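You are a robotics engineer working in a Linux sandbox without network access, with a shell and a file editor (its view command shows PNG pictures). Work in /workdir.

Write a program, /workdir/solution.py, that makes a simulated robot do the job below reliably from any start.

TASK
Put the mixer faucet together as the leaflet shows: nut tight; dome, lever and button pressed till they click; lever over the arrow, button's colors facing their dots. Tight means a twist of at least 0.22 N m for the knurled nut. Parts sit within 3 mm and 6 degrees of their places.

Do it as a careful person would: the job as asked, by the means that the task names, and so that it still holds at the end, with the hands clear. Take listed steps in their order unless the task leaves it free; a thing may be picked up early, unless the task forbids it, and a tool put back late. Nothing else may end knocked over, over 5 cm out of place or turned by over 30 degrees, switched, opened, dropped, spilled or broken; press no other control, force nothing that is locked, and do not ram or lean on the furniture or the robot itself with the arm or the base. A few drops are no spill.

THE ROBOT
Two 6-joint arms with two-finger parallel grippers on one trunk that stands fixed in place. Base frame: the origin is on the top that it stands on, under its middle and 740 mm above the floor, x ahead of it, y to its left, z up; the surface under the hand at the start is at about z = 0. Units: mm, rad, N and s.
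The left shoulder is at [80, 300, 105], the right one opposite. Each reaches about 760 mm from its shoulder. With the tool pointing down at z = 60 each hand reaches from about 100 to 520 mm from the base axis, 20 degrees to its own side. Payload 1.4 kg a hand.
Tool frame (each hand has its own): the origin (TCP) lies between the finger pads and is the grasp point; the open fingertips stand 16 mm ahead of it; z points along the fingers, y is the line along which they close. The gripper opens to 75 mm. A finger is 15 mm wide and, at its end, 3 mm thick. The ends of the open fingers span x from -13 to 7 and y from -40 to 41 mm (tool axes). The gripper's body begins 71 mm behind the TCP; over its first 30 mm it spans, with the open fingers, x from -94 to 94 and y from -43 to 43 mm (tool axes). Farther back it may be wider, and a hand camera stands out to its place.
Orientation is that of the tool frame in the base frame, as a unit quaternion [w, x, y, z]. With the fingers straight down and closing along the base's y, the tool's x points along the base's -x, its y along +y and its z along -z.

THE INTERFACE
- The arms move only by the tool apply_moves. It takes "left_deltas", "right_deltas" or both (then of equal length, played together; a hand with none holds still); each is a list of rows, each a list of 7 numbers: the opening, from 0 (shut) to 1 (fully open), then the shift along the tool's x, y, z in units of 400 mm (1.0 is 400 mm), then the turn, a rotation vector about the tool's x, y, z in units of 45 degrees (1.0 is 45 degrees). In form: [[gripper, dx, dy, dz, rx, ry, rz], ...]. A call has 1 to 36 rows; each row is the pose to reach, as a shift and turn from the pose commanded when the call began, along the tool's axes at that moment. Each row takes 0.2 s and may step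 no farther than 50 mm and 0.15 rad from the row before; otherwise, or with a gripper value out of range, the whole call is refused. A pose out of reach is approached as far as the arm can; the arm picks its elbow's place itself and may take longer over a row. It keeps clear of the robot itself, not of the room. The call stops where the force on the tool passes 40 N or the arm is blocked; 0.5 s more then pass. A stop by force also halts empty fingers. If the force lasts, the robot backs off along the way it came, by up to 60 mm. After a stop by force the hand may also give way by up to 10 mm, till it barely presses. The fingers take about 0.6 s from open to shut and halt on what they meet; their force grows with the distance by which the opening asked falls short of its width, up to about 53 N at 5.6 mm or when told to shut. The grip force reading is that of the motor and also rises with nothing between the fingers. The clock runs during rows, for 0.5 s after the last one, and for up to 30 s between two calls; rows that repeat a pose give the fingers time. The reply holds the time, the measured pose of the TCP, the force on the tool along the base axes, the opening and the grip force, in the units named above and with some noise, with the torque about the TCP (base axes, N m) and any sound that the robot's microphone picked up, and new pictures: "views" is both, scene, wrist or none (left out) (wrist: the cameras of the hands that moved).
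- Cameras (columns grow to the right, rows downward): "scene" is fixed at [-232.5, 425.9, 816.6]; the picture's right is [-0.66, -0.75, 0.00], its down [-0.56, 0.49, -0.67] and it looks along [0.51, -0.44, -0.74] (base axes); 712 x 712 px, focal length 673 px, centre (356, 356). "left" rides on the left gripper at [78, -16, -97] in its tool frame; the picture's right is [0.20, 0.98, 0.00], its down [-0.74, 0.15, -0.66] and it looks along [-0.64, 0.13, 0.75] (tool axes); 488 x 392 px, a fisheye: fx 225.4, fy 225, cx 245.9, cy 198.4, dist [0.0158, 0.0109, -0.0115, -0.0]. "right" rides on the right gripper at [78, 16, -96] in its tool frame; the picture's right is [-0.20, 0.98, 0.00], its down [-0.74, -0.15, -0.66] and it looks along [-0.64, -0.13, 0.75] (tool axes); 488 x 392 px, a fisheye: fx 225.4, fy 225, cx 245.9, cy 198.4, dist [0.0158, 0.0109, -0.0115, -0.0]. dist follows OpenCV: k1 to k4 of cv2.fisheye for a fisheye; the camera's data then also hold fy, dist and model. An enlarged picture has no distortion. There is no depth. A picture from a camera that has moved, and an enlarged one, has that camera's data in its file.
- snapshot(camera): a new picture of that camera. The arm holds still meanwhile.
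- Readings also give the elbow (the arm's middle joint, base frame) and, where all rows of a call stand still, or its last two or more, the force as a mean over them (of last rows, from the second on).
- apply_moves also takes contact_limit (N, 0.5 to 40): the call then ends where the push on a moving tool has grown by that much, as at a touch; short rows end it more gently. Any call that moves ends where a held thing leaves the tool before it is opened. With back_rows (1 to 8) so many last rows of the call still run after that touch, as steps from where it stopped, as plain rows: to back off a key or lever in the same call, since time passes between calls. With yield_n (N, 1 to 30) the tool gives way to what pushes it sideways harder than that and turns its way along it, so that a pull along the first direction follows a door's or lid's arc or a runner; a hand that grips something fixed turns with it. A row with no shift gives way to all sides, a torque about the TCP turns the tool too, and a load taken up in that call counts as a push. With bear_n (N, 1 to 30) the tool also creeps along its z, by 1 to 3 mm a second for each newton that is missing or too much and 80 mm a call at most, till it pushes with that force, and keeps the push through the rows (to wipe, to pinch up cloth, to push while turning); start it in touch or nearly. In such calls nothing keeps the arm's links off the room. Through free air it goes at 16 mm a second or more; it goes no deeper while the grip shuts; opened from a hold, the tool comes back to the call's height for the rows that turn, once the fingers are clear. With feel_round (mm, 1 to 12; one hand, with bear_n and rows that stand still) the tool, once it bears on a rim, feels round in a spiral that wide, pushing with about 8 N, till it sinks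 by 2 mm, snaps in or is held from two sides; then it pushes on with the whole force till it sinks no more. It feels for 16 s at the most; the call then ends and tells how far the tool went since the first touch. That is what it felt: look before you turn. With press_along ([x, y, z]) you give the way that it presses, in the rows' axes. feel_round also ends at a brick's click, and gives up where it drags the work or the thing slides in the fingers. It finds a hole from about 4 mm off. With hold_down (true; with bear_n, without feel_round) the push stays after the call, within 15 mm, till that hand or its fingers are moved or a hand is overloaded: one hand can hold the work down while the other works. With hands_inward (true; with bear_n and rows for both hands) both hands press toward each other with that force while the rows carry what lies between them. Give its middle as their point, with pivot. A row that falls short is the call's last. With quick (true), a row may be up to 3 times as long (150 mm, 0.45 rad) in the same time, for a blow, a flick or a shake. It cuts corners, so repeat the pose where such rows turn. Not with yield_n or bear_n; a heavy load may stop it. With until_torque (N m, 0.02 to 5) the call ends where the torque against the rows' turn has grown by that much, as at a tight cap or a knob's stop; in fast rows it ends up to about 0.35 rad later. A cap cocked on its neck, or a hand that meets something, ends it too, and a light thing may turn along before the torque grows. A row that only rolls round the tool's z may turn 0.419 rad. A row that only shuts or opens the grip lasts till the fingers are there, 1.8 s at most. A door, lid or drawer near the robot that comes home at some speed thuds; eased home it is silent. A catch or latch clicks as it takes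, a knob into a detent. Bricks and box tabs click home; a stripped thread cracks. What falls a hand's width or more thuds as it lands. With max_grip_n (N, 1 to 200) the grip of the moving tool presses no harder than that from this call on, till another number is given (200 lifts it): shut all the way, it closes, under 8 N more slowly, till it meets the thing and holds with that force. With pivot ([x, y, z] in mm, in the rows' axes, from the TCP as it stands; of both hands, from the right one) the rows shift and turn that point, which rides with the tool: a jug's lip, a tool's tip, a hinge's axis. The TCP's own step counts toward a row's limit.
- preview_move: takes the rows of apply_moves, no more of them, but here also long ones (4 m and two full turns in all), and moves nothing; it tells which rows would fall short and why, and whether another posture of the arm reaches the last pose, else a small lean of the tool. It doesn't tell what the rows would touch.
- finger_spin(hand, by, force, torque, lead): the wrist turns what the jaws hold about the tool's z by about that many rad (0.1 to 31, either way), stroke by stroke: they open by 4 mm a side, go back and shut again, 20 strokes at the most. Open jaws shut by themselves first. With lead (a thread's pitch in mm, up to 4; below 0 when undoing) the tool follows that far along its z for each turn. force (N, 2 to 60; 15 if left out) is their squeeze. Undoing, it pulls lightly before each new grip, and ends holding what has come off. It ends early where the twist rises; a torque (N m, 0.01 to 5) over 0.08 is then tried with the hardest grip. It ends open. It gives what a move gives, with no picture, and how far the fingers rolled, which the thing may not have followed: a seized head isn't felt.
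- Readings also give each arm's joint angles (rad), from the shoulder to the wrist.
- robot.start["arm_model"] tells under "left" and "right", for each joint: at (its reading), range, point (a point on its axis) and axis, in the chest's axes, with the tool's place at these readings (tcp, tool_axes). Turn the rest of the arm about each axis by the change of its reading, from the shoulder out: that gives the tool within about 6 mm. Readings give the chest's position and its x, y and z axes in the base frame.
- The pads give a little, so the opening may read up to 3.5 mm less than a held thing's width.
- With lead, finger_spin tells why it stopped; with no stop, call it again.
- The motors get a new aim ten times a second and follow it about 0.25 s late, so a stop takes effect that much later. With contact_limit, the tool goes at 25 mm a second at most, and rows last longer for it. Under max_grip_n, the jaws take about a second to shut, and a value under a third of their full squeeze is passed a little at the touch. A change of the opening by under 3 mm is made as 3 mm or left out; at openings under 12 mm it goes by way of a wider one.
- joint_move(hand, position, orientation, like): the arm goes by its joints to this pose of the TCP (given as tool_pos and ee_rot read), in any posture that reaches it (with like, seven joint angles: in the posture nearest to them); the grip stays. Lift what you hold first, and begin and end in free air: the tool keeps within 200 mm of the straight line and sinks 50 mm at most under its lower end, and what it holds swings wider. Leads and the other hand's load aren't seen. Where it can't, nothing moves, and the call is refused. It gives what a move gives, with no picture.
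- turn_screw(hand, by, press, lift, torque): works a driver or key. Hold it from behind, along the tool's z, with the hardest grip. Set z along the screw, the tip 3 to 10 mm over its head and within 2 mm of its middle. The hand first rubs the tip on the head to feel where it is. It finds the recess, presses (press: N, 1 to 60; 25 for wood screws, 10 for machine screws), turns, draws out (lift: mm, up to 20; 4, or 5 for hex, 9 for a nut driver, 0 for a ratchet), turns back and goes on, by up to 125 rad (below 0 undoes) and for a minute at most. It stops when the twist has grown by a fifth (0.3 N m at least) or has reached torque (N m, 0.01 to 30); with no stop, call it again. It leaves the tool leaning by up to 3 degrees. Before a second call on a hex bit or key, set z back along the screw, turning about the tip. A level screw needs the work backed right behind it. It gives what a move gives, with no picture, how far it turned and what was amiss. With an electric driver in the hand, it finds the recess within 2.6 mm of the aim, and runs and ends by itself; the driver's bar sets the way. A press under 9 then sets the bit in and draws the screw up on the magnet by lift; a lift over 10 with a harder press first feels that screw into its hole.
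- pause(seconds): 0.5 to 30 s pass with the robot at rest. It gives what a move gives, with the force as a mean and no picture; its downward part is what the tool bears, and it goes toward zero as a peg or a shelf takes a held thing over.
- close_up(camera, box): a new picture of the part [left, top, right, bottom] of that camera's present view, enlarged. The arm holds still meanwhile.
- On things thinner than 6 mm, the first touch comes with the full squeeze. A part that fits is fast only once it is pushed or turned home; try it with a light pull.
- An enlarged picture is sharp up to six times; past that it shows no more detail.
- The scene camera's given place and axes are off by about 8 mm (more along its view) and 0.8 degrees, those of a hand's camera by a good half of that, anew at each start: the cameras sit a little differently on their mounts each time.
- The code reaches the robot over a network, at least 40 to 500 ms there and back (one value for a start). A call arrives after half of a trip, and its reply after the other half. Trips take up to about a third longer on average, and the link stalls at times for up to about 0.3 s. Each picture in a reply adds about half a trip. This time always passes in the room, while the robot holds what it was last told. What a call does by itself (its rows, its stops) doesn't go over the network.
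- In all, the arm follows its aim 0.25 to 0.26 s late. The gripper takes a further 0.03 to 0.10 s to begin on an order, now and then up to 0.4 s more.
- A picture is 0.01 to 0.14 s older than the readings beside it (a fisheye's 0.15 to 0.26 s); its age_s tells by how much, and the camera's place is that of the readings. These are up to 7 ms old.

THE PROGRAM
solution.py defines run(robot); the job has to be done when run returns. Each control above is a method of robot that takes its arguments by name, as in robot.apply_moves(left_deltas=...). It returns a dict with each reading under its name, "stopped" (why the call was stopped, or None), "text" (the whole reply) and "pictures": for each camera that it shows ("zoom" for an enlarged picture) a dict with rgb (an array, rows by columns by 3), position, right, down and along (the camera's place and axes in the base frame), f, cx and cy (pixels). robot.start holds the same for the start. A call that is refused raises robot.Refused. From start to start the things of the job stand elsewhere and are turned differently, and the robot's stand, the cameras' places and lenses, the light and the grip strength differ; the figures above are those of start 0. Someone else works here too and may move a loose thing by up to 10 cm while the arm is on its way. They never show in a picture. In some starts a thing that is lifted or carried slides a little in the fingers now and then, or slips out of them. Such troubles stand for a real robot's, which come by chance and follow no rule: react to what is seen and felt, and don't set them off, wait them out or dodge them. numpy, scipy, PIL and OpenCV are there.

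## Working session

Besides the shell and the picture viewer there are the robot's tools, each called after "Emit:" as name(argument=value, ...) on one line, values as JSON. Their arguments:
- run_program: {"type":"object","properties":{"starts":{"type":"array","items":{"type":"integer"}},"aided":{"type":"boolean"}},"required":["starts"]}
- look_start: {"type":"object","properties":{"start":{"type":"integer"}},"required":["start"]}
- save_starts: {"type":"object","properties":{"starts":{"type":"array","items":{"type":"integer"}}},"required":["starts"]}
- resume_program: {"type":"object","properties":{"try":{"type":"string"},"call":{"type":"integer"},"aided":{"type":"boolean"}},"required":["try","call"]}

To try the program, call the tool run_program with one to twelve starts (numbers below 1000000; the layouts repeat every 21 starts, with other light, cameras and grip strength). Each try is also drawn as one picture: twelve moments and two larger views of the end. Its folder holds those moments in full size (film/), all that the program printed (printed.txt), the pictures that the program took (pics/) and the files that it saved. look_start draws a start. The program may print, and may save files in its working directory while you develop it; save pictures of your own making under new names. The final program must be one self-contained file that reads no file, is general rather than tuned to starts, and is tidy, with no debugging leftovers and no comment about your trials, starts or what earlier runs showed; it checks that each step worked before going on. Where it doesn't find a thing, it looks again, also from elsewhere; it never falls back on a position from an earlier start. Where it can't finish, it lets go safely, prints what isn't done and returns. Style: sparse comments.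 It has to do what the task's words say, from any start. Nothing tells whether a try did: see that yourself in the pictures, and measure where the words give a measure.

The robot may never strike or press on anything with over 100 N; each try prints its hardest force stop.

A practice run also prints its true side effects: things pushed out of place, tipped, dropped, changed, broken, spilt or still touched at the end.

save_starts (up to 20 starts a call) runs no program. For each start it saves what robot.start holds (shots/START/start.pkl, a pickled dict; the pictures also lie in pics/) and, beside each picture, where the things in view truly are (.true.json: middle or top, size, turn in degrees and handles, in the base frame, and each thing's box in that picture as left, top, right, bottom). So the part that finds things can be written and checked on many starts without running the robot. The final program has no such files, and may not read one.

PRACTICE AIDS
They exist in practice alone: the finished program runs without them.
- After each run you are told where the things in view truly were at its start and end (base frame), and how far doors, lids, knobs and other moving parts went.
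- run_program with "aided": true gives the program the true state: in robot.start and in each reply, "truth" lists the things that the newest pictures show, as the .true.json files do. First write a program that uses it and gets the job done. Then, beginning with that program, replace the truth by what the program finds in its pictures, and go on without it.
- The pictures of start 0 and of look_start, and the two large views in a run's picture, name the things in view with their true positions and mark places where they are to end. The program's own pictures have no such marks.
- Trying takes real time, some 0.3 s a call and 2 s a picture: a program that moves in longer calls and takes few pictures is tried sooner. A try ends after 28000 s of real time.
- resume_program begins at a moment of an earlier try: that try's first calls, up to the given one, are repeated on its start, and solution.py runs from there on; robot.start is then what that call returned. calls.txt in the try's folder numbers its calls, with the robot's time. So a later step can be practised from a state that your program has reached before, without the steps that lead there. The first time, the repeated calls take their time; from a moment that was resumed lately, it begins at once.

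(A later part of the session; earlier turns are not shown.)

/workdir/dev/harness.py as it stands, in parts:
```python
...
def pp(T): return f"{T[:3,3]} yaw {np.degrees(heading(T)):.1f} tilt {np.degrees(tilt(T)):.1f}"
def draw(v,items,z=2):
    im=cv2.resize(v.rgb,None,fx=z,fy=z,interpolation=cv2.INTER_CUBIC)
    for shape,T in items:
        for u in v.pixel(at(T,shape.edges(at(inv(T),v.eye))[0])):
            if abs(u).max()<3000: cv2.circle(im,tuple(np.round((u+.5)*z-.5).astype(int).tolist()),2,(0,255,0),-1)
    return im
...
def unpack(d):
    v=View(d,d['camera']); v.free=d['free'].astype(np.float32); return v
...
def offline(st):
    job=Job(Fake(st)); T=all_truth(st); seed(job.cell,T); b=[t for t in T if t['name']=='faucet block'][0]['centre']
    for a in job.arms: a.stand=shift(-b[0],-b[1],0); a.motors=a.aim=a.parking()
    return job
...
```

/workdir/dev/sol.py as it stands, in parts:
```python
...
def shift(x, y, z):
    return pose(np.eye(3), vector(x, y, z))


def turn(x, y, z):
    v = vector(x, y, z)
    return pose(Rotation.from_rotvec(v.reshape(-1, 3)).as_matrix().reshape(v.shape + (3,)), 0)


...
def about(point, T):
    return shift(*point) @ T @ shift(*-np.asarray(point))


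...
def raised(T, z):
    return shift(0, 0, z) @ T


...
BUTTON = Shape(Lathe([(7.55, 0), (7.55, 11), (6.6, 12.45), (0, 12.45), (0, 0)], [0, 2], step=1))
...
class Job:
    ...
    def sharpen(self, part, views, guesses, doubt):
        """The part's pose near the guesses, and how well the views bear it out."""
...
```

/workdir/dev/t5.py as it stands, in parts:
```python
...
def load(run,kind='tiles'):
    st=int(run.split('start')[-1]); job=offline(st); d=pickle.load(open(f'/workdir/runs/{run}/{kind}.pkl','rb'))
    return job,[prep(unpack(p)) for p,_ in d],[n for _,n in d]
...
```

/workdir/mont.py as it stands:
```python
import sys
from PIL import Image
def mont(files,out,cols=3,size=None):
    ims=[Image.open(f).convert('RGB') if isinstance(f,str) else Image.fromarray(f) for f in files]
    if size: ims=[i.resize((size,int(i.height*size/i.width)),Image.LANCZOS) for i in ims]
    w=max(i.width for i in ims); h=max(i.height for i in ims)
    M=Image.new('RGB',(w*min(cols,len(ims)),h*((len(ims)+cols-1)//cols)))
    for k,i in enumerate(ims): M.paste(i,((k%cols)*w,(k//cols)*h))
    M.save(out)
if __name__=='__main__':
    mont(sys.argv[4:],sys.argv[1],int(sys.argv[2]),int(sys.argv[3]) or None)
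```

```bash
cd /workdir; for r in 032_start4 033_start1 033_start3 033_start5 033_start14; do echo $r; grep "heard\|done \|^  seat.*\(dome\|lever\|button\)\|^  truth" runs/$r/log.txt | sed -n '/done nut/,$p' | cut -c1-130; done; ls runs/032_start4 | grep -v "^v_\|^ck_"
```

```text
032_start4
== CKPT call 383 t=870.1 real=1442 wait=767 pics=91 done nut
  seat #52 dome: [ -0.45  -0.18 126.24] yaw 26.0 tilt 0.5 score 0.84
   [449] heard: snap
  seat #53 dome: [ -0.11   0.03 124.84] yaw 28.2 tilt 0.3 score 0.83
  truth [('me cover', [315.0, 87.0, 134.0], 13.0, 0), ('et block', [315.0, 87.0, 61.0], -90.0, 0)]
== CKPT call 453 t=985.2 real=1556 wait=872 pics=102 done dome
  seat #59 lever: [  2.09   3.09 145.28] yaw -1.5 tilt 5.2 score 0.59
   [538] heard: snap
  seat #60 lever: [  0.64  -0.12 142.98] yaw -0.3 tilt 0.2 score 0.61
  truth [('et lever', [277.0, 88.0, 159.0], -90.0, 0), ('et block', [315.0, 87.0, 61.0], -90.0, 0)]
== CKPT call 541 t=1143.6 real=1760 wait=1068 pics=113 done lever
   [606] heard: snap
  seat #73 button: [  0.24   0.24 168.42] yaw -3.9 tilt 1.0 score 0.80
  seat #77 button: [  0.     0.39 168.63] yaw -0.8 tilt 0.8 score 0.82
  truth [('d button', [315.0, 88.0, 175.0], -91.0, 0), ('et block', [315.0, 87.0, 61.0], -90.0, 0)]
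== CKPT call 629 t=1313.1 real=1933 wait=1216 pics=134 done button
  seat #79 lever: [  0.08   1.9  143.9 ] yaw -0.1 tilt 1.9 score 0.58
033_start1
== CKPT call 366 t=941.4 real=966 wait=816 pics=90 rss=506 done nut
  seat #51 dome: [  0.02   0.01 126.01] yaw 18.9 tilt 0.4 score 0.83
   [416] heard: snap
  seat #52 dome: [ -0.21   0.08 124.74] yaw 19.0 tilt 0.5 score 0.88
  truth [('me cover', [315.0, -113.0, 134.0], -16.0, 0), ('et block', [315.0, -113.0, 61.0], -90.0, 0)]
== CKPT call 419 t=1027.9 real=1071 wait=915 pics=101 rss=506 done dome
  seat #62 lever: [  1.01   0.86 144.95] yaw 1.6 tilt 2.5 score 0.61
   [508] heard: snap
  seat #63 lever: [  0.19   0.09 143.46] yaw 1.9 tilt 0.4 score 0.63
  truth [('et lever', [277.0, -114.0, 159.0], -89.0, 0), ('et block', [315.0, -113.0, 61.0], -90.0, 0)]
== CKPT call 511 t=1193.8 real=1255 wait=1087 pics=116 rss=506 done lever
  seat #69 button: [ -1.21  -0.46 170.26] yaw 11.9 tilt 10.4 score 0.51
  seat #70 button: [ -0.69  -0.09 169.74] yaw 7.1 tilt 12.1 score 0.46
  seat #71 button: [  0.1   -0.72 170.26] yaw 3.8 tilt 20.1 score 0.66
  seat #77 button: [  0.05   0.42 168.5 ] yaw -5.1 tilt 0.9 score 0.81
   [596] heard: snap
  seat #81 button: [  0.44   0.71 167.72] yaw -6.9 tilt 3.6 score 0.74
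  seat #82 button: [  0.57   0.39 167.75] yaw -7.9 tilt 3.3 score 0.74
  seat #86 button: [  0.6    0.22 167.93] yaw -0.2 tilt 4.2 score 0.71
   [656] heard: pop
  seat #92 button: [ -0.36   0.33 169.02] yaw 3.2 tilt 1.9 score 0.73
   [684] heard: snap
  seat #93 button: [  0.19   0.51 167.39] yaw 2.5 tilt 2.4 score 0.71
  truth [('d button', [315.0, -113.0, 174.0], -87.0, 0), ('et block', [315.0, -113.0, 61.0], -90.0, 0)]
== CKPT call 688 t=1492.2 real=1501 wait=1299 pics=161 rss=506 done button
  seat #95 lever: [  0.02  -0.87 143.6 ] yaw 0.5 tilt 1.2 score 0.56
  seat #96 lever: [ -0.3    0.2  143.71] yaw 1.8 tilt 0.5 score 0.56
  seat #97 lever: [ -0.41   0.24 143.74] yaw 1.6 tilt 0.5 score 0.56
033_start3
== CKPT call 410 t=915.7 real=969 wait=798 pics=100 rss=517 done nut
  seat #64 dome: [ -0.21   0.49 125.87] yaw -16.0 tilt 0.2 score 0.85
   [474] heard: snap
  seat #65 dome: [ -0.1    0.17 124.58] yaw -10.0 tilt 0.5 score 0.82
  truth [('me cover', [315.0, -113.0, 134.0], -80.0, 0), ('et block', [315.0, -113.0, 61.0], -90.0, 0)]
== CKPT call 477 t=1008.3 real=1080 wait=896 pics=116 rss=517 done dome
  seat #71 lever: [  0.63   0.63 145.17] yaw -0.1 tilt 3.0 score 0.64
   [526] heard: snap
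  seat #72 lever: [  0.12   0.81 143.1 ] yaw -0.2 tilt 0.6 score 0.65
  truth [('et lever', [277.0, -113.0, 159.0], -91.0, 0), ('et block', [315.0, -113.0, 61.0], -90.0, 0)]
== CKPT call 529 t=1079.9 real=1164 wait=975 pics=127 rss=517 done lever
  seat #82 button: [  0.31   0.06 168.06] yaw 3.0 tilt 2.4 score 0.68
   [595] heard: snap
  seat #83 button: [  0.31   0.1  167.13] yaw 3.0 tilt 1.1 score 0.72
  truth [('d button', [315.0, -113.0, 174.0], -86.0, 0), ('et block', [315.0, -113.0, 61.0], -90.0, 0)]
== CKPT call 599 t=1184.7 real=1251 wait=1047 pics=142 rss=517 done button
  seat #86 lever: [ -0.01  -0.96 143.64] yaw 1.0 tilt 1.0 score 0.69
033_start5
== CKPT call 379 t=824.8 real=864 wait=703 pics=95 rss=546 done nut
  seat #63 dome: [ -0.08   0.44 126.07] yaw -33.0 tilt 0.3 score 0.91
   [484] heard: snap
  seat #64 dome: [ -0.01  -0.09 124.62] yaw -30.8 tilt 0.2 score 0.88
  truth [('me cover', [315.0, -13.0, 134.0], 161.0, 0), ('et block', [315.0, -13.0, 61.0], -90.0, 0)]
== CKPT call 487 t=974.6 real=1036 wait=857 pics=115 rss=546 done dome
  seat #70 lever: [ -0.51   0.46 145.87] yaw 0.1 tilt 2.3 score 0.63
   [548] heard: snap
  seat #71 lever: [  0.33   0.96 143.65] yaw -0.2 tilt 0.6 score 0.63
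  truth [('et lever', [278.0, -12.0, 159.0], -90.0, 0), ('et block', [315.0, -13.0, 61.0], -90.0, 0)]
== CKPT call 551 t=1065.7 real=1171 wait=985 pics=126 rss=546 done lever
  seat #77 button: [  0.65   0.18 172.44] yaw 0.6 tilt 11.1 score 0.49
  seat #78 button: [  0.17   2.45 169.83] yaw -2.5 tilt 4.4 score 0.41
  seat #79 button: [  0.13   2.61 169.8 ] yaw 6.7 tilt 3.5 score 0.39
  seat #81 button: [ -0.9    0.07 168.8 ] yaw -2.5 tilt 8.0 score 0.35
  seat #82 button: [  0.09  -0.36 173.73] yaw -25.3 tilt 11.2 score 0.37
  seat #83 button: [  1.04   0.97 170.57] yaw 15.8 tilt 9.8 score 0.34
  seat #84 button: [  0.18  -0.63 173.03] yaw -144.7 tilt 10.5 score 0.30
  seat #85 button: [ -0.04   0.62 167.07] yaw 170.0 tilt 7.0 score 0.37
  seat #86 button: [ -0.35   0.96 167.96] yaw 48.4 tilt 7.1 score 0.34
  seat #87 button: [  1.29   2.43 168.47] yaw 1.7 tilt 1.2 score 0.36
  seat #88 button: [  0.44   0.33 169.2 ] yaw 88.7 tilt 11.8 score 0.34
  seat #89 button: [ -0.39   2.95 170.66] yaw 5.6 tilt 1.5 score 0.41
  seat #90 button: [  1.67  -0.7  171.09] yaw -126.7 tilt 2.0 score 0.29
  seat #91 button: [  0.53  -0.46 174.29] yaw -31.1 tilt 18.1 score 0.43
  seat #92 button: [ -0.3   -0.61 175.17] yaw -14.5 tilt 14.2 score 0.35
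033_start14
== CKPT call 437 t=960.2 real=1025 wait=850 pics=101 rss=554 done nut
  seat #59 dome: [ -0.34  -0.07 125.99] yaw 43.2 tilt 0.2 score 0.85
   [496] heard: snap
  seat #60 dome: [ -0.03  -0.04 124.69] yaw 40.2 tilt 0.3 score 0.89
  truth [('me cover', [315.0, 87.0, 134.0], 166.0, 0), ('et block', [315.0, 87.0, 61.0], -90.0, 0)]
== CKPT call 499 t=1051.2 real=1131 wait=949 pics=112 rss=554 done dome
  seat #70 lever: [  0.58   0.76 145.99] yaw 0.6 tilt 3.4 score 0.63
   [576] heard: snap
  seat #71 lever: [  0.01   0.84 144.03] yaw 0.2 tilt 0.2 score 0.56
  seat #72 lever: [  0.48  -0.29 143.53] yaw -0.6 tilt 1.1 score 0.60
  truth [('et lever', [278.0, 88.0, 159.0], -90.0, 0), ('et block', [315.0, 87.0, 61.0], -90.0, 0)]
== CKPT call 582 t=1182.6 real=1255 wait=1060 pics=129 rss=554 done lever
  seat #78 button: [  0.6    1.04 168.42] yaw 3.1 tilt 0.6 score 0.79
   [645] heard: snap
  seat #79 button: [  1.04  -0.27 167.08] yaw 4.9 tilt 1.8 score 0.79
  seat #83 button: [  0.52   0.24 167.42] yaw -1.1 tilt 0.7 score 0.78
  truth [('d button', [315.0, 87.0, 174.0], -91.0, 0), ('et block', [315.0, 87.0, 61.0], -90.0, 0)]
== CKPT call 668 t=1318.6 real=1378 wait=1171 pics=145 rss=554 done button
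  seat #85 lever: [  0.29   0.44 143.99] yaw -1.3 tilt 0.6 score 0.71
calls.txt
film
film.png
log.txt
pics
printed.txt
solution.py
tiles.pkl
```

```bash
cd /workdir; sed -n '600,612p' runs/032_start4/calls.txt | cut -c1-220; cat runs/032_start4/printed.txt | tail -5; sed -n '/hover button/,$p' runs/032_start4/log.txt | head -12; grep -l "heard" runs/*/log.txt | xargs grep -h "heard" | sed 's/.*heard/heard/' | sort | uniq -c
```

```text
600 1271.7 s apply_moves
601 1272.9 s apply_moves
602 1274.0 s apply_moves
603 1275.2 s apply_moves
604 1276.8 s apply_moves
605 1278.3 s apply_moves
606 1279.7 s apply_moves
607 1281.2 s apply_moves
608 1284.5 s apply_moves
609 1284.7 s close_up
610 1285.2 s close_up
611 1289.1 s apply_moves
612 1289.3 s close_up
== CKPT call 593 t=1264.4 real=1870 wait=1159 pics=125 hover button
  trim [0.72 0.95 0.39]
   slip 0.97 0.96 [-0.06  0.08  0.07] [-0.07 -0.03  0.1 ]
  hand #72 button: [  0.51   0.01 187.57] yaw 0.8 tilt 0.1 score 0.96
   moved in hand [ 0.1  -0.15 -0.13] [ 0.07 -0.08  0.79]
  settle [-0.15  0.16 -0.56] [  0.57   1.11 176.44] yaw -0.0 tilt 0.2
    slide 170.4 [  0.66  -0.05 171.96] yaw -0.2 tilt 0.0 [ 0.6 -0.7  1.6]
    slide 168.0 [  0.54   0.03 167.78] yaw -0.3 tilt 0.5 [ 1.4 -1.6  2.1]
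   [606] heard: snap
  seat #73 button: [  0.24   0.24 168.42] yaw -3.9 tilt 1.0 score 0.80
  pre #74 button: [ -0.02  -0.11 168.62] yaw -4.4 tilt 0.6 score 0.81
  pre #75 button: [ -0.29   0.75 169.35] yaw -5.2 tilt 0.3 score 0.91
      1 heard: pop
     20 heard: snap
```

```bash
cd /workdir; for r in 032_start4 032_start19 033_start1 033_start3 033_start5 033_start14; do echo $r; for p in dome lever; do sed -n "/hover $p/,/done $p/p" runs/$r/log.txt | grep "trim\|settle\|slide\|heard\|push\|seat" | cut -c1-110 | awk '/push/{l=$0;next} {if(l){print l;l=""}; print}' | tail -9; done; done
```

```text
032_start4
  trim [ 0.3  -0.18 -0.31]
  settle [-0.32  0.01 -0.92] [ -0.02  -0.18 133.08] yaw 29.9 tilt 0.1
    slide 127.1 [ -0.14  -1.57 130.17] yaw 29.9 tilt 0.3 [0.1 0.5 4. ]
    slide 125.5 [ -0.54  -1.11 129.84] yaw 29.9 tilt 0.3 [0.3 0.5 6.1]
  seat #52 dome: [ -0.45  -0.18 126.24] yaw 26.0 tilt 0.5 score 0.84
  push 19 [ -4.49   0.97 140.29] [ 0.62  0.78 -0.43] [ 0.6 -0.5 15.9] 29.6
   [449] heard: snap
  push 23 [ -4.98   1.12 138.8 ] [ 0.66  0.82 -0.43] [ 0.9 -1.2 20. ] 29.6
  seat #53 dome: [ -0.11   0.03 124.84] yaw 28.2 tilt 0.3 score 0.83
  settle [ 0.23  0.59 -3.76] [  1.5    1.6  159.24] yaw 0.1 tilt 0.5
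    slide 153.2 [  1.79   1.49 158.46] yaw 0.2 tilt 1.2 [-0.8 -0.3  2.7]
    slide 148.1 [  4.29  -0.12 152.35] yaw 0.1 tilt 2.0 [-0.7  0.7 -1.3]
    slide 144.5 [  4.32  -0.2  149.48] yaw 0.1 tilt 1.4 [ 0.8 -0.3  0.3]
  seat #59 lever: [  2.09   3.09 145.28] yaw -1.5 tilt 5.2 score 0.59
  push 19 [ -4.98   2.95 170.93] [0.28 1.34 0.05] [ 0.9 -0.6 15. ] 19.5
   [538] heard: snap
  push 23 [ -5.77   3.21 168.86] [0.32 1.69 0.07] [ 1.4 -0.1 18.3] 19.5
  seat #60 lever: [  0.64  -0.12 142.98] yaw -0.3 tilt 0.2 score 0.61
032_start19
  trim [-0.66  0.33 -0.37]
  settle [-0.24 -0.18  0.41] [ -0.9    0.15 134.41] yaw 29.9 tilt 0.2
    slide 128.4 [ -1.33   0.34 128.68] yaw 30.0 tilt 0.2 [ 0.5  0.  -0.1]
    slide 125.5 [ -0.15   1.12 127.97] yaw 30.0 tilt 0.4 [0.1 0.9 0.3]
  seat #55 dome: [  0.03   0.59 126.6 ] yaw 22.2 tilt 0.3 score 0.87
  push 19 [ -5.29  -1.52 141.23] [-0.5   0.54  0.09] [ 0.1 -0.2 15.3] 28.8
   [440] heard: snap
  push 23 [ -5.37  -3.05 139.13] [-0.55  0.79 -0.03] [ 0.3  0.6 18.9] 28.8
  seat #56 dome: [ -0.25   0.13 124.91] yaw 18.3 tilt 0.4 score 0.90
033_start1
  trim [ 0.35 -0.2  -0.18]
  settle [-0.17  0.09 -0.25] [  0.19  -0.12 133.75] yaw 14.8 tilt 0.2
    slide 127.8 [  0.52  -0.17 131.25] yaw 14.7 tilt 0.5 [0.4 0.5 3.9]
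    slide 125.5 [  0.93  -0.75 131.08] yaw 15.0 tilt 1.0 [0.3 0.3 6.6]
  seat #51 dome: [  0.02   0.01 126.01] yaw 18.9 tilt 0.4 score 0.83
  push 19 [ -3.25  -2.35 139.85] [-0.19  0.78 -0.26] [ 0.3 -1.  14.4] 28.4
   [416] heard: snap
  push 23 [ -4.55  -1.93 138.59] [-0.3   0.91 -0.09] [ 0.  -0.6 18.8] 28.4
  seat #52 dome: [ -0.21   0.08 124.74] yaw 19.0 tilt 0.5 score 0.88
  settle [-0.42  0.12 -0.96] [ -0.58   0.68 162.04] yaw -0.1 tilt 0.1
    slide 156.0 [  0.28   1.12 158.79] yaw 0.0 tilt 0.3 [0.7 1.  1.2]
    slide 149.8 [  0.22   1.26 157.98] yaw 0.0 tilt 1.4 [-0.4  0.5  4.8]
    slide 146.3 [  3.42  -0.32 146.79] yaw -0.3 tilt 1.3 [1.3 1.8 0.6]
  seat #62 lever: [  1.01   0.86 144.95] yaw 1.6 tilt 2.5 score 0.61
  push 15 [ -3.16  -0.84 171.14] [-0.55  1.17  0.35] [-0.3  0.2 13.7] 19.8
   [508] heard: snap
  push 19 [ -4.03  -1.27 169.17] [-0.87  1.71  0.32] [-0.4 -0.4 16.4] 19.8
  seat #63 lever: [  0.19   0.09 143.46] yaw 1.9 tilt 0.4 score 0.63
033_start3
  trim [-0.49  0.52 -0.64]
  settle [-0.1   0.08  0.3 ] [ -0.59   0.6  134.3 ] yaw -14.9 tilt 0.2
    slide 128.3 [ -0.37   0.85 128.53] yaw -15.1 tilt 0.1 [-0.4  0.3  0.4]
    slide 125.5 [ -0.87   0.46 125.7 ] yaw -15.2 tilt 0.2 [0.3 0.8 1.1]
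  seat #64 dome: [ -0.21   0.49 125.87] yaw -16.0 tilt 0.2 score 0.85
  push 19 [ -4.18  -4.15 140.17] [-1.28  0.85  0.05] [ 1.   0.4 15.7] 29.4
   [474] heard: snap
  push 23 [ -4.74  -4.44 137.07] [-1.71  1.17  0.15] [ 0.5  0.  19.4] 29.4
  seat #65 dome: [ -0.1    0.17 124.58] yaw -10.0 tilt 0.5 score 0.82
  settle [ 0.05 -0.    0.07] [  0.36   0.61 163.07] yaw -0.0 tilt 0.2
    slide 157.1 [  1.14   0.69 157.9 ] yaw 0.1 tilt 0.2 [0.6 1.  2.2]
    slide 148.9 [  2.32  -0.59 149.86] yaw -0.0 tilt 1.0 [1.4 0.4 0.2]
    slide 144.5 [  2.37  -1.   146.22] yaw -0.2 tilt 0.7 [1.4 0.7 0. ]
  seat #71 lever: [  0.63   0.63 145.17] yaw -0.1 tilt 3.0 score 0.64
  push 15 [ -3.73  -2.2  172.52] [-1.    0.64  0.03] [ 1.1 -0.7 12.8] 20.0
   [526] heard: snap
  push 19 [ -3.86  -3.8  170.85] [-1.21  0.91 -0.2 ] [ 1.1  0.1 16.9] 20.0
  seat #72 lever: [  0.12   0.81 143.1 ] yaw -0.2 tilt 0.6 score 0.65
033_start5
  trim [-0.37  0.85 -0.54]
  settle [-0.08 -0.07  0.49] [ -0.45   0.77 134.49] yaw -29.9 tilt 0.1
    slide 128.5 [ -0.48   1.38 130.11] yaw -30.1 tilt 0.5 [0.5 0.3 4.1]
    slide 125.5 [ -0.57   1.29 129.79] yaw -30.1 tilt 0.4 [0.2 0.3 3.8]
  seat #63 dome: [ -0.08   0.44 126.07] yaw -33.0 tilt 0.3 score 0.91
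  push 19 [ -2.67   1.92 139.11] [ 0.71  0.45 -0.25] [ 0.4  0.2 15. ] 29.9
   [484] heard: snap
  push 23 [ -2.79   1.4  137.31] [ 0.93  0.63 -0.3 ] [ 0.   1.  15.9] 29.9
  seat #64 dome: [ -0.01  -0.09 124.62] yaw -30.8 tilt 0.2 score 0.88
  settle [-0.2   0.03 -0.22] [ -0.49   0.42 162.78] yaw -0.1 tilt 0.1
    slide 156.8 [ -0.79   1.22 158.62] yaw 0.0 tilt 0.4 [2.  1.1 1.5]
    slide 149.6 [ -0.37   1.06 158.26] yaw -0.1 tilt 1.2 [-1.4  1.3  5.1]
    slide 144.5 [  2.6    1.48 149.83] yaw 0.2 tilt 1.1 [ 0.9  0.6 -0.8]
  seat #70 lever: [ -0.51   0.46 145.87] yaw 0.1 tilt 2.3 score 0.63
  push 15 [ -4.49  -2.91 172.08] [-1.13  0.97  0.36] [ 0.  -0.3 11.4] 20.3
   [548] heard: snap
  push 19 [ -5.02  -2.96 170.25] [-1.28  1.13  0.31] [ 0.8 -0.1 13.9] 20.3
  seat #71 lever: [  0.33   0.96 143.65] yaw -0.2 tilt 0.6 score 0.63
033_start14
  trim [0.09 0.26 0.22]
  settle [-0.41  0.78 -1.05] [ -0.32   1.03 132.95] yaw 45.1 tilt 0.2
    slide 127.0 [  0.84   1.74 132.89] yaw 45.1 tilt 0.5 [0.2 0.2 0.1]
  seat #59 dome: [ -0.34  -0.07 125.99] yaw 43.2 tilt 0.2 score 0.85
  push 19 [ -4.48   0.71 140.82] [ 0.48  0.68 -0.17] [ 0.1  0.2 15. ] 29.9
   [496] heard: snap
  push 23 [ -5.46   0.93 139.32] [ 0.75  0.98 -0.22] [ 0.6 -0.6 19. ] 29.9
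  seat #60 dome: [ -0.03  -0.04 124.69] yaw 40.2 tilt 0.3 score 0.89
    slide 154.2 [ -0.12  -1.96 158.84] yaw 0.1 tilt 1.0 [ 0.8 -0.2  4. ]
    slide 148.3 [  3.17  -0.76 148.  ] yaw 0.1 tilt 0.5 [ 2.  -0.6  0.6]
    slide 144.5 [  2.65  -1.44 144.66] yaw 0.4 tilt 0.6 [ 2.1 -1.1  0.3]
  seat #70 lever: [  0.58   0.76 145.99] yaw 0.6 tilt 3.4 score 0.63
  push 27 [ -8.17   3.32 165.56] [ 1.2   2.43 -0.44] [ 0.2 -1.2 19.6] 20.1
   [576] heard: snap
  push 31 [ -8.88   3.54 164.02] [ 1.2   2.73 -0.43] [ 1.  -0.6 24.5] 19.7
  seat #71 lever: [  0.01   0.84 144.03] yaw 0.2 tilt 0.2 score 0.56
  seat #72 lever: [  0.48  -0.29 143.53] yaw -0.6 tilt 1.1 score 0.60
```

```bash
cd /workdir; python3 mont.py /tmp/m.jpg 3 520 runs/033_start5/v_077_seat.jpg runs/033_start5/v_078_seat.jpg runs/033_start5/v_079_seat.jpg runs/033_start1/v_069_seat.jpg runs/033_start1/v_070_seat.jpg runs/033_start1/v_071_seat.jpg; cat dev/ed.py dev/build.py
```

```text
def sub(f,a,b,n=1):
    f='/workdir/'+f; s=open(f).read(); assert a in s,(f,a); open(f,'w').write(s.replace(a,b) if n==0 else s.replace(a,b,n))
def cut(f,a,b,new):
    f='/workdir/'+f; s=open(f).read(); i=s.index(a); j=s.index(b,i+1) if b else len(s); open(f,'w').write(s[:i]+new+s[j:])
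import glob
open('/workdir/dev/sol.py','w').write(''.join(open(f).read() for f in sorted(glob.glob('/workdir/src/[a-z]_*.py'))).rstrip()+'\n')
```

View /tmp/m.jpg

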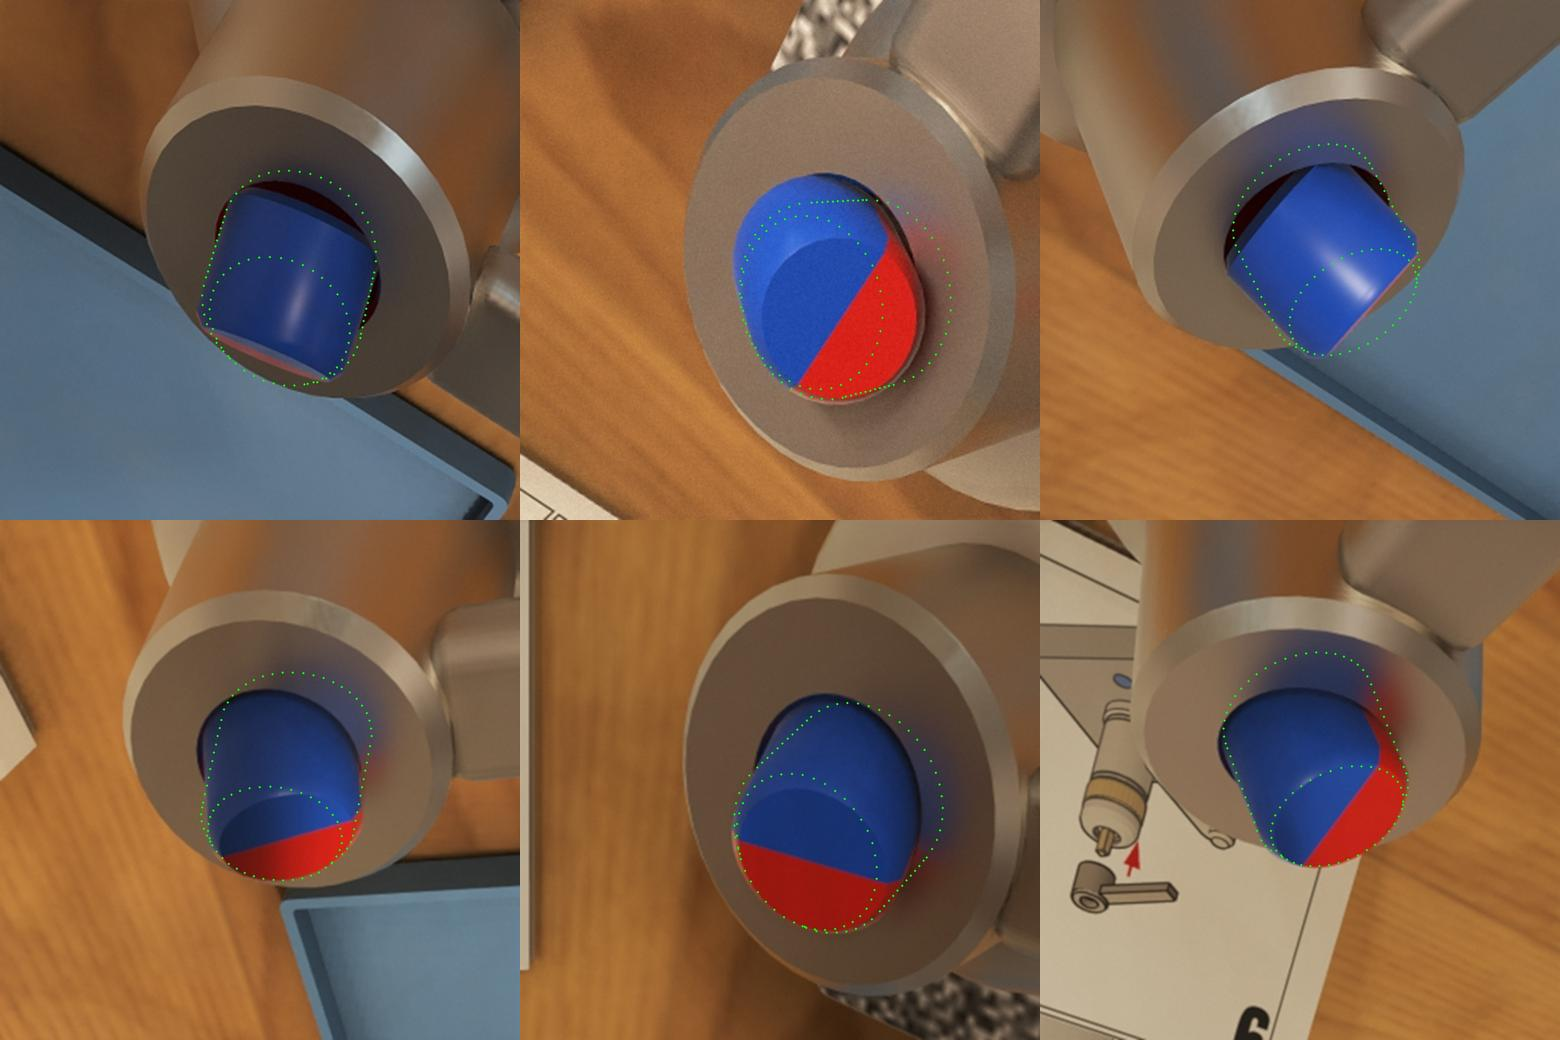

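```bash
cd /workdir/dev; cat > w1.py <<'E'
from harness import *
job=offline(5)
for p in job.parts[:-1]: p.pose=shift(0,0,p.seat)
part=job.parts[-1]; part.pose=shift(0,0,171)
dice=np.random.default_rng(1)
out=[]
for run,ns in (('033_start5',(77,78,79)),('033_start5',(81,82,83)),('033_start5',(84,85,86)),('033_start1',(69,70,71)),('033_start1',(77,)),('033_start1',(81,82)),('033_start1',(86,)),('033_start3',(82,)),('033_start14',(79,))):
    views=[]
    for n in ns:
        d=pickle.load(open(f'/workdir/runs/{run}/v_{n:03}.pkl','rb')); views.append(unpack(d[2]))
        seat=shift(0,0,part.seat); highest=12
        lift = dice.uniform(0, highest, 1500) * (np.arange(1500) % 3 > 0)
        guesses = raised(seat, lift) @ turn(*(dice.normal(size=(3, 1500)) * [0.015 + lift / 150, 0.015 + lift / 150, 0.1 + 0 * lift]))
        t=time.time()
        T,s=job.sharpen(part,views,guesses,[0.025, 0.025, 0.05, 0.6, 0.6, 1.5])
        lift=dice.uniform(0,highest,3000); x,y,a,b,c=(dice.normal(size=(3000,5))*[2,2,.4,.4,.3]).T
        wide=shift(x,y,lift)@seat@about(part.shape.middle,turn(a,b,0)@turn(0,0,c))
        W,sw=job.sharpen(part,views,wide,[0.1,0.1,0.1,1.5,1.5,1.5])
        print(run,n,pp(T),round(s,2),'|',pp(W),round(sw,2),round(time.time()-t,1))
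        out.append(cv2.resize(draw(views[-1],[(BUTTON,W)]),(390,390)))
out+= [out[0]*0]*(-len(out)%4)
cv2.imwrite('/tmp/m.jpg',np.vstack([np.hstack(out[i:i+4]) for i in range(0,len(out),4)])[...,::-1])
E
python3 w1.py
```

```text
no truth foot ring
033_start5 77 [  0.48  -0.   173.04] yaw 7.5 tilt 7.7 0.44 | [  0.96   0.12 169.78] yaw -0.3 tilt 40.8 0.87 1.2
033_start5 78 [  0.28   1.91 170.53] yaw 8.9 tilt 5.1 0.34 | [  0.87  -2.24 172.16] yaw 0.2 tilt 40.6 0.85 1.2
033_start5 79 [  0.62   1.31 170.35] yaw 15.0 tilt 7.3 0.35 | [  0.81  -2.31 172.15] yaw 0.4 tilt 40.8 0.81 1.6
033_start5 81 [ -0.08  -1.03 164.26] yaw -28.5 tilt 3.5 0.33 | [  0.83  -2.2  172.11] yaw 0.7 tilt 40.8 0.84 0.9
033_start5 82 [  0.61   0.13 172.14] yaw 1.8 tilt 11.6 0.35 | [  0.79  -2.26 172.12] yaw 0.7 tilt 40.7 0.84 1.2
033_start5 83 [  1.03   0.31 171.97] yaw 2.8 tilt 15.5 0.38 | [  0.74  -2.3  172.23] yaw 0.7 tilt 40.6 0.83 1.3
033_start5 84 [  0.55  -0.86 172.66] yaw -144.6 tilt 9.3 0.34 | [  1.28  -2.51 171.7 ] yaw 0.5 tilt 40.9 0.85 0.9
033_start5 85 [  0.65   0.09 166.07] yaw 169.4 tilt 6.5 0.38 | [  1.04  -2.35 171.97] yaw 0.5 tilt 40.6 0.88 1.6
033_start5 86 [ -0.32   0.78 167.98] yaw 49.6 tilt 6.2 0.34 | [  1.06  -2.43 171.81] yaw 0.1 tilt 40.7 0.81 1.3
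033_start1 69 [ -0.3    0.15 169.83] yaw 7.5 tilt 12.2 0.47 | [  1.2    0.18 169.21] yaw 1.5 tilt 23.4 0.84 0.9
033_start1 70 [  0.52  -0.44 170.05] yaw 2.9 tilt 20.5 0.66 | [  0.58  -1.09 170.62] yaw 1.5 tilt 23.7 0.8 1.2
033_start1 71 [ -0.59   0.64 169.65] yaw 7.1 tilt 7.9 0.45 | [  0.59  -1.01 170.51] yaw 2.3 tilt 23.6 0.8 1.8
033_start1 77 [  0.35   1.   167.75] yaw -4.7 tilt 0.3 0.79 | [ -0.6  -1.4 177.2] yaw -17.3 tilt 39.8 0.57 0.9
033_start1 81 [  0.05   0.57 169.26] yaw -9.3 tilt 10.7 0.73 | [  0.45   1.74 174.41] yaw -16.5 tilt 39.9 0.61 1.1
033_start1 82 [  0.47   0.55 167.42] yaw -6.4 tilt 1.1 0.74 | [  2.88   2.32 172.61] yaw -23.8 tilt 45.3 0.57 1.1
033_start1 86 [  0.4    0.41 167.63] yaw 1.2 tilt 1.1 0.72 | [  1.05   0.01 174.53] yaw -13.0 tilt 39.6 0.63 1.1
033_start3 82 [ -0.2   -0.14 168.61] yaw 3.2 tilt 1.7 0.67 | [  2.29   1.73 170.66] yaw -5.1 tilt 31.4 0.49 0.9
033_start14 79 [  1.11  -0.79 166.7 ] yaw 4.3 tilt 1.6 0.78 | [  3.88  -2.13 171.42] yaw 24.0 tilt 43.6 0.59 1.0
```

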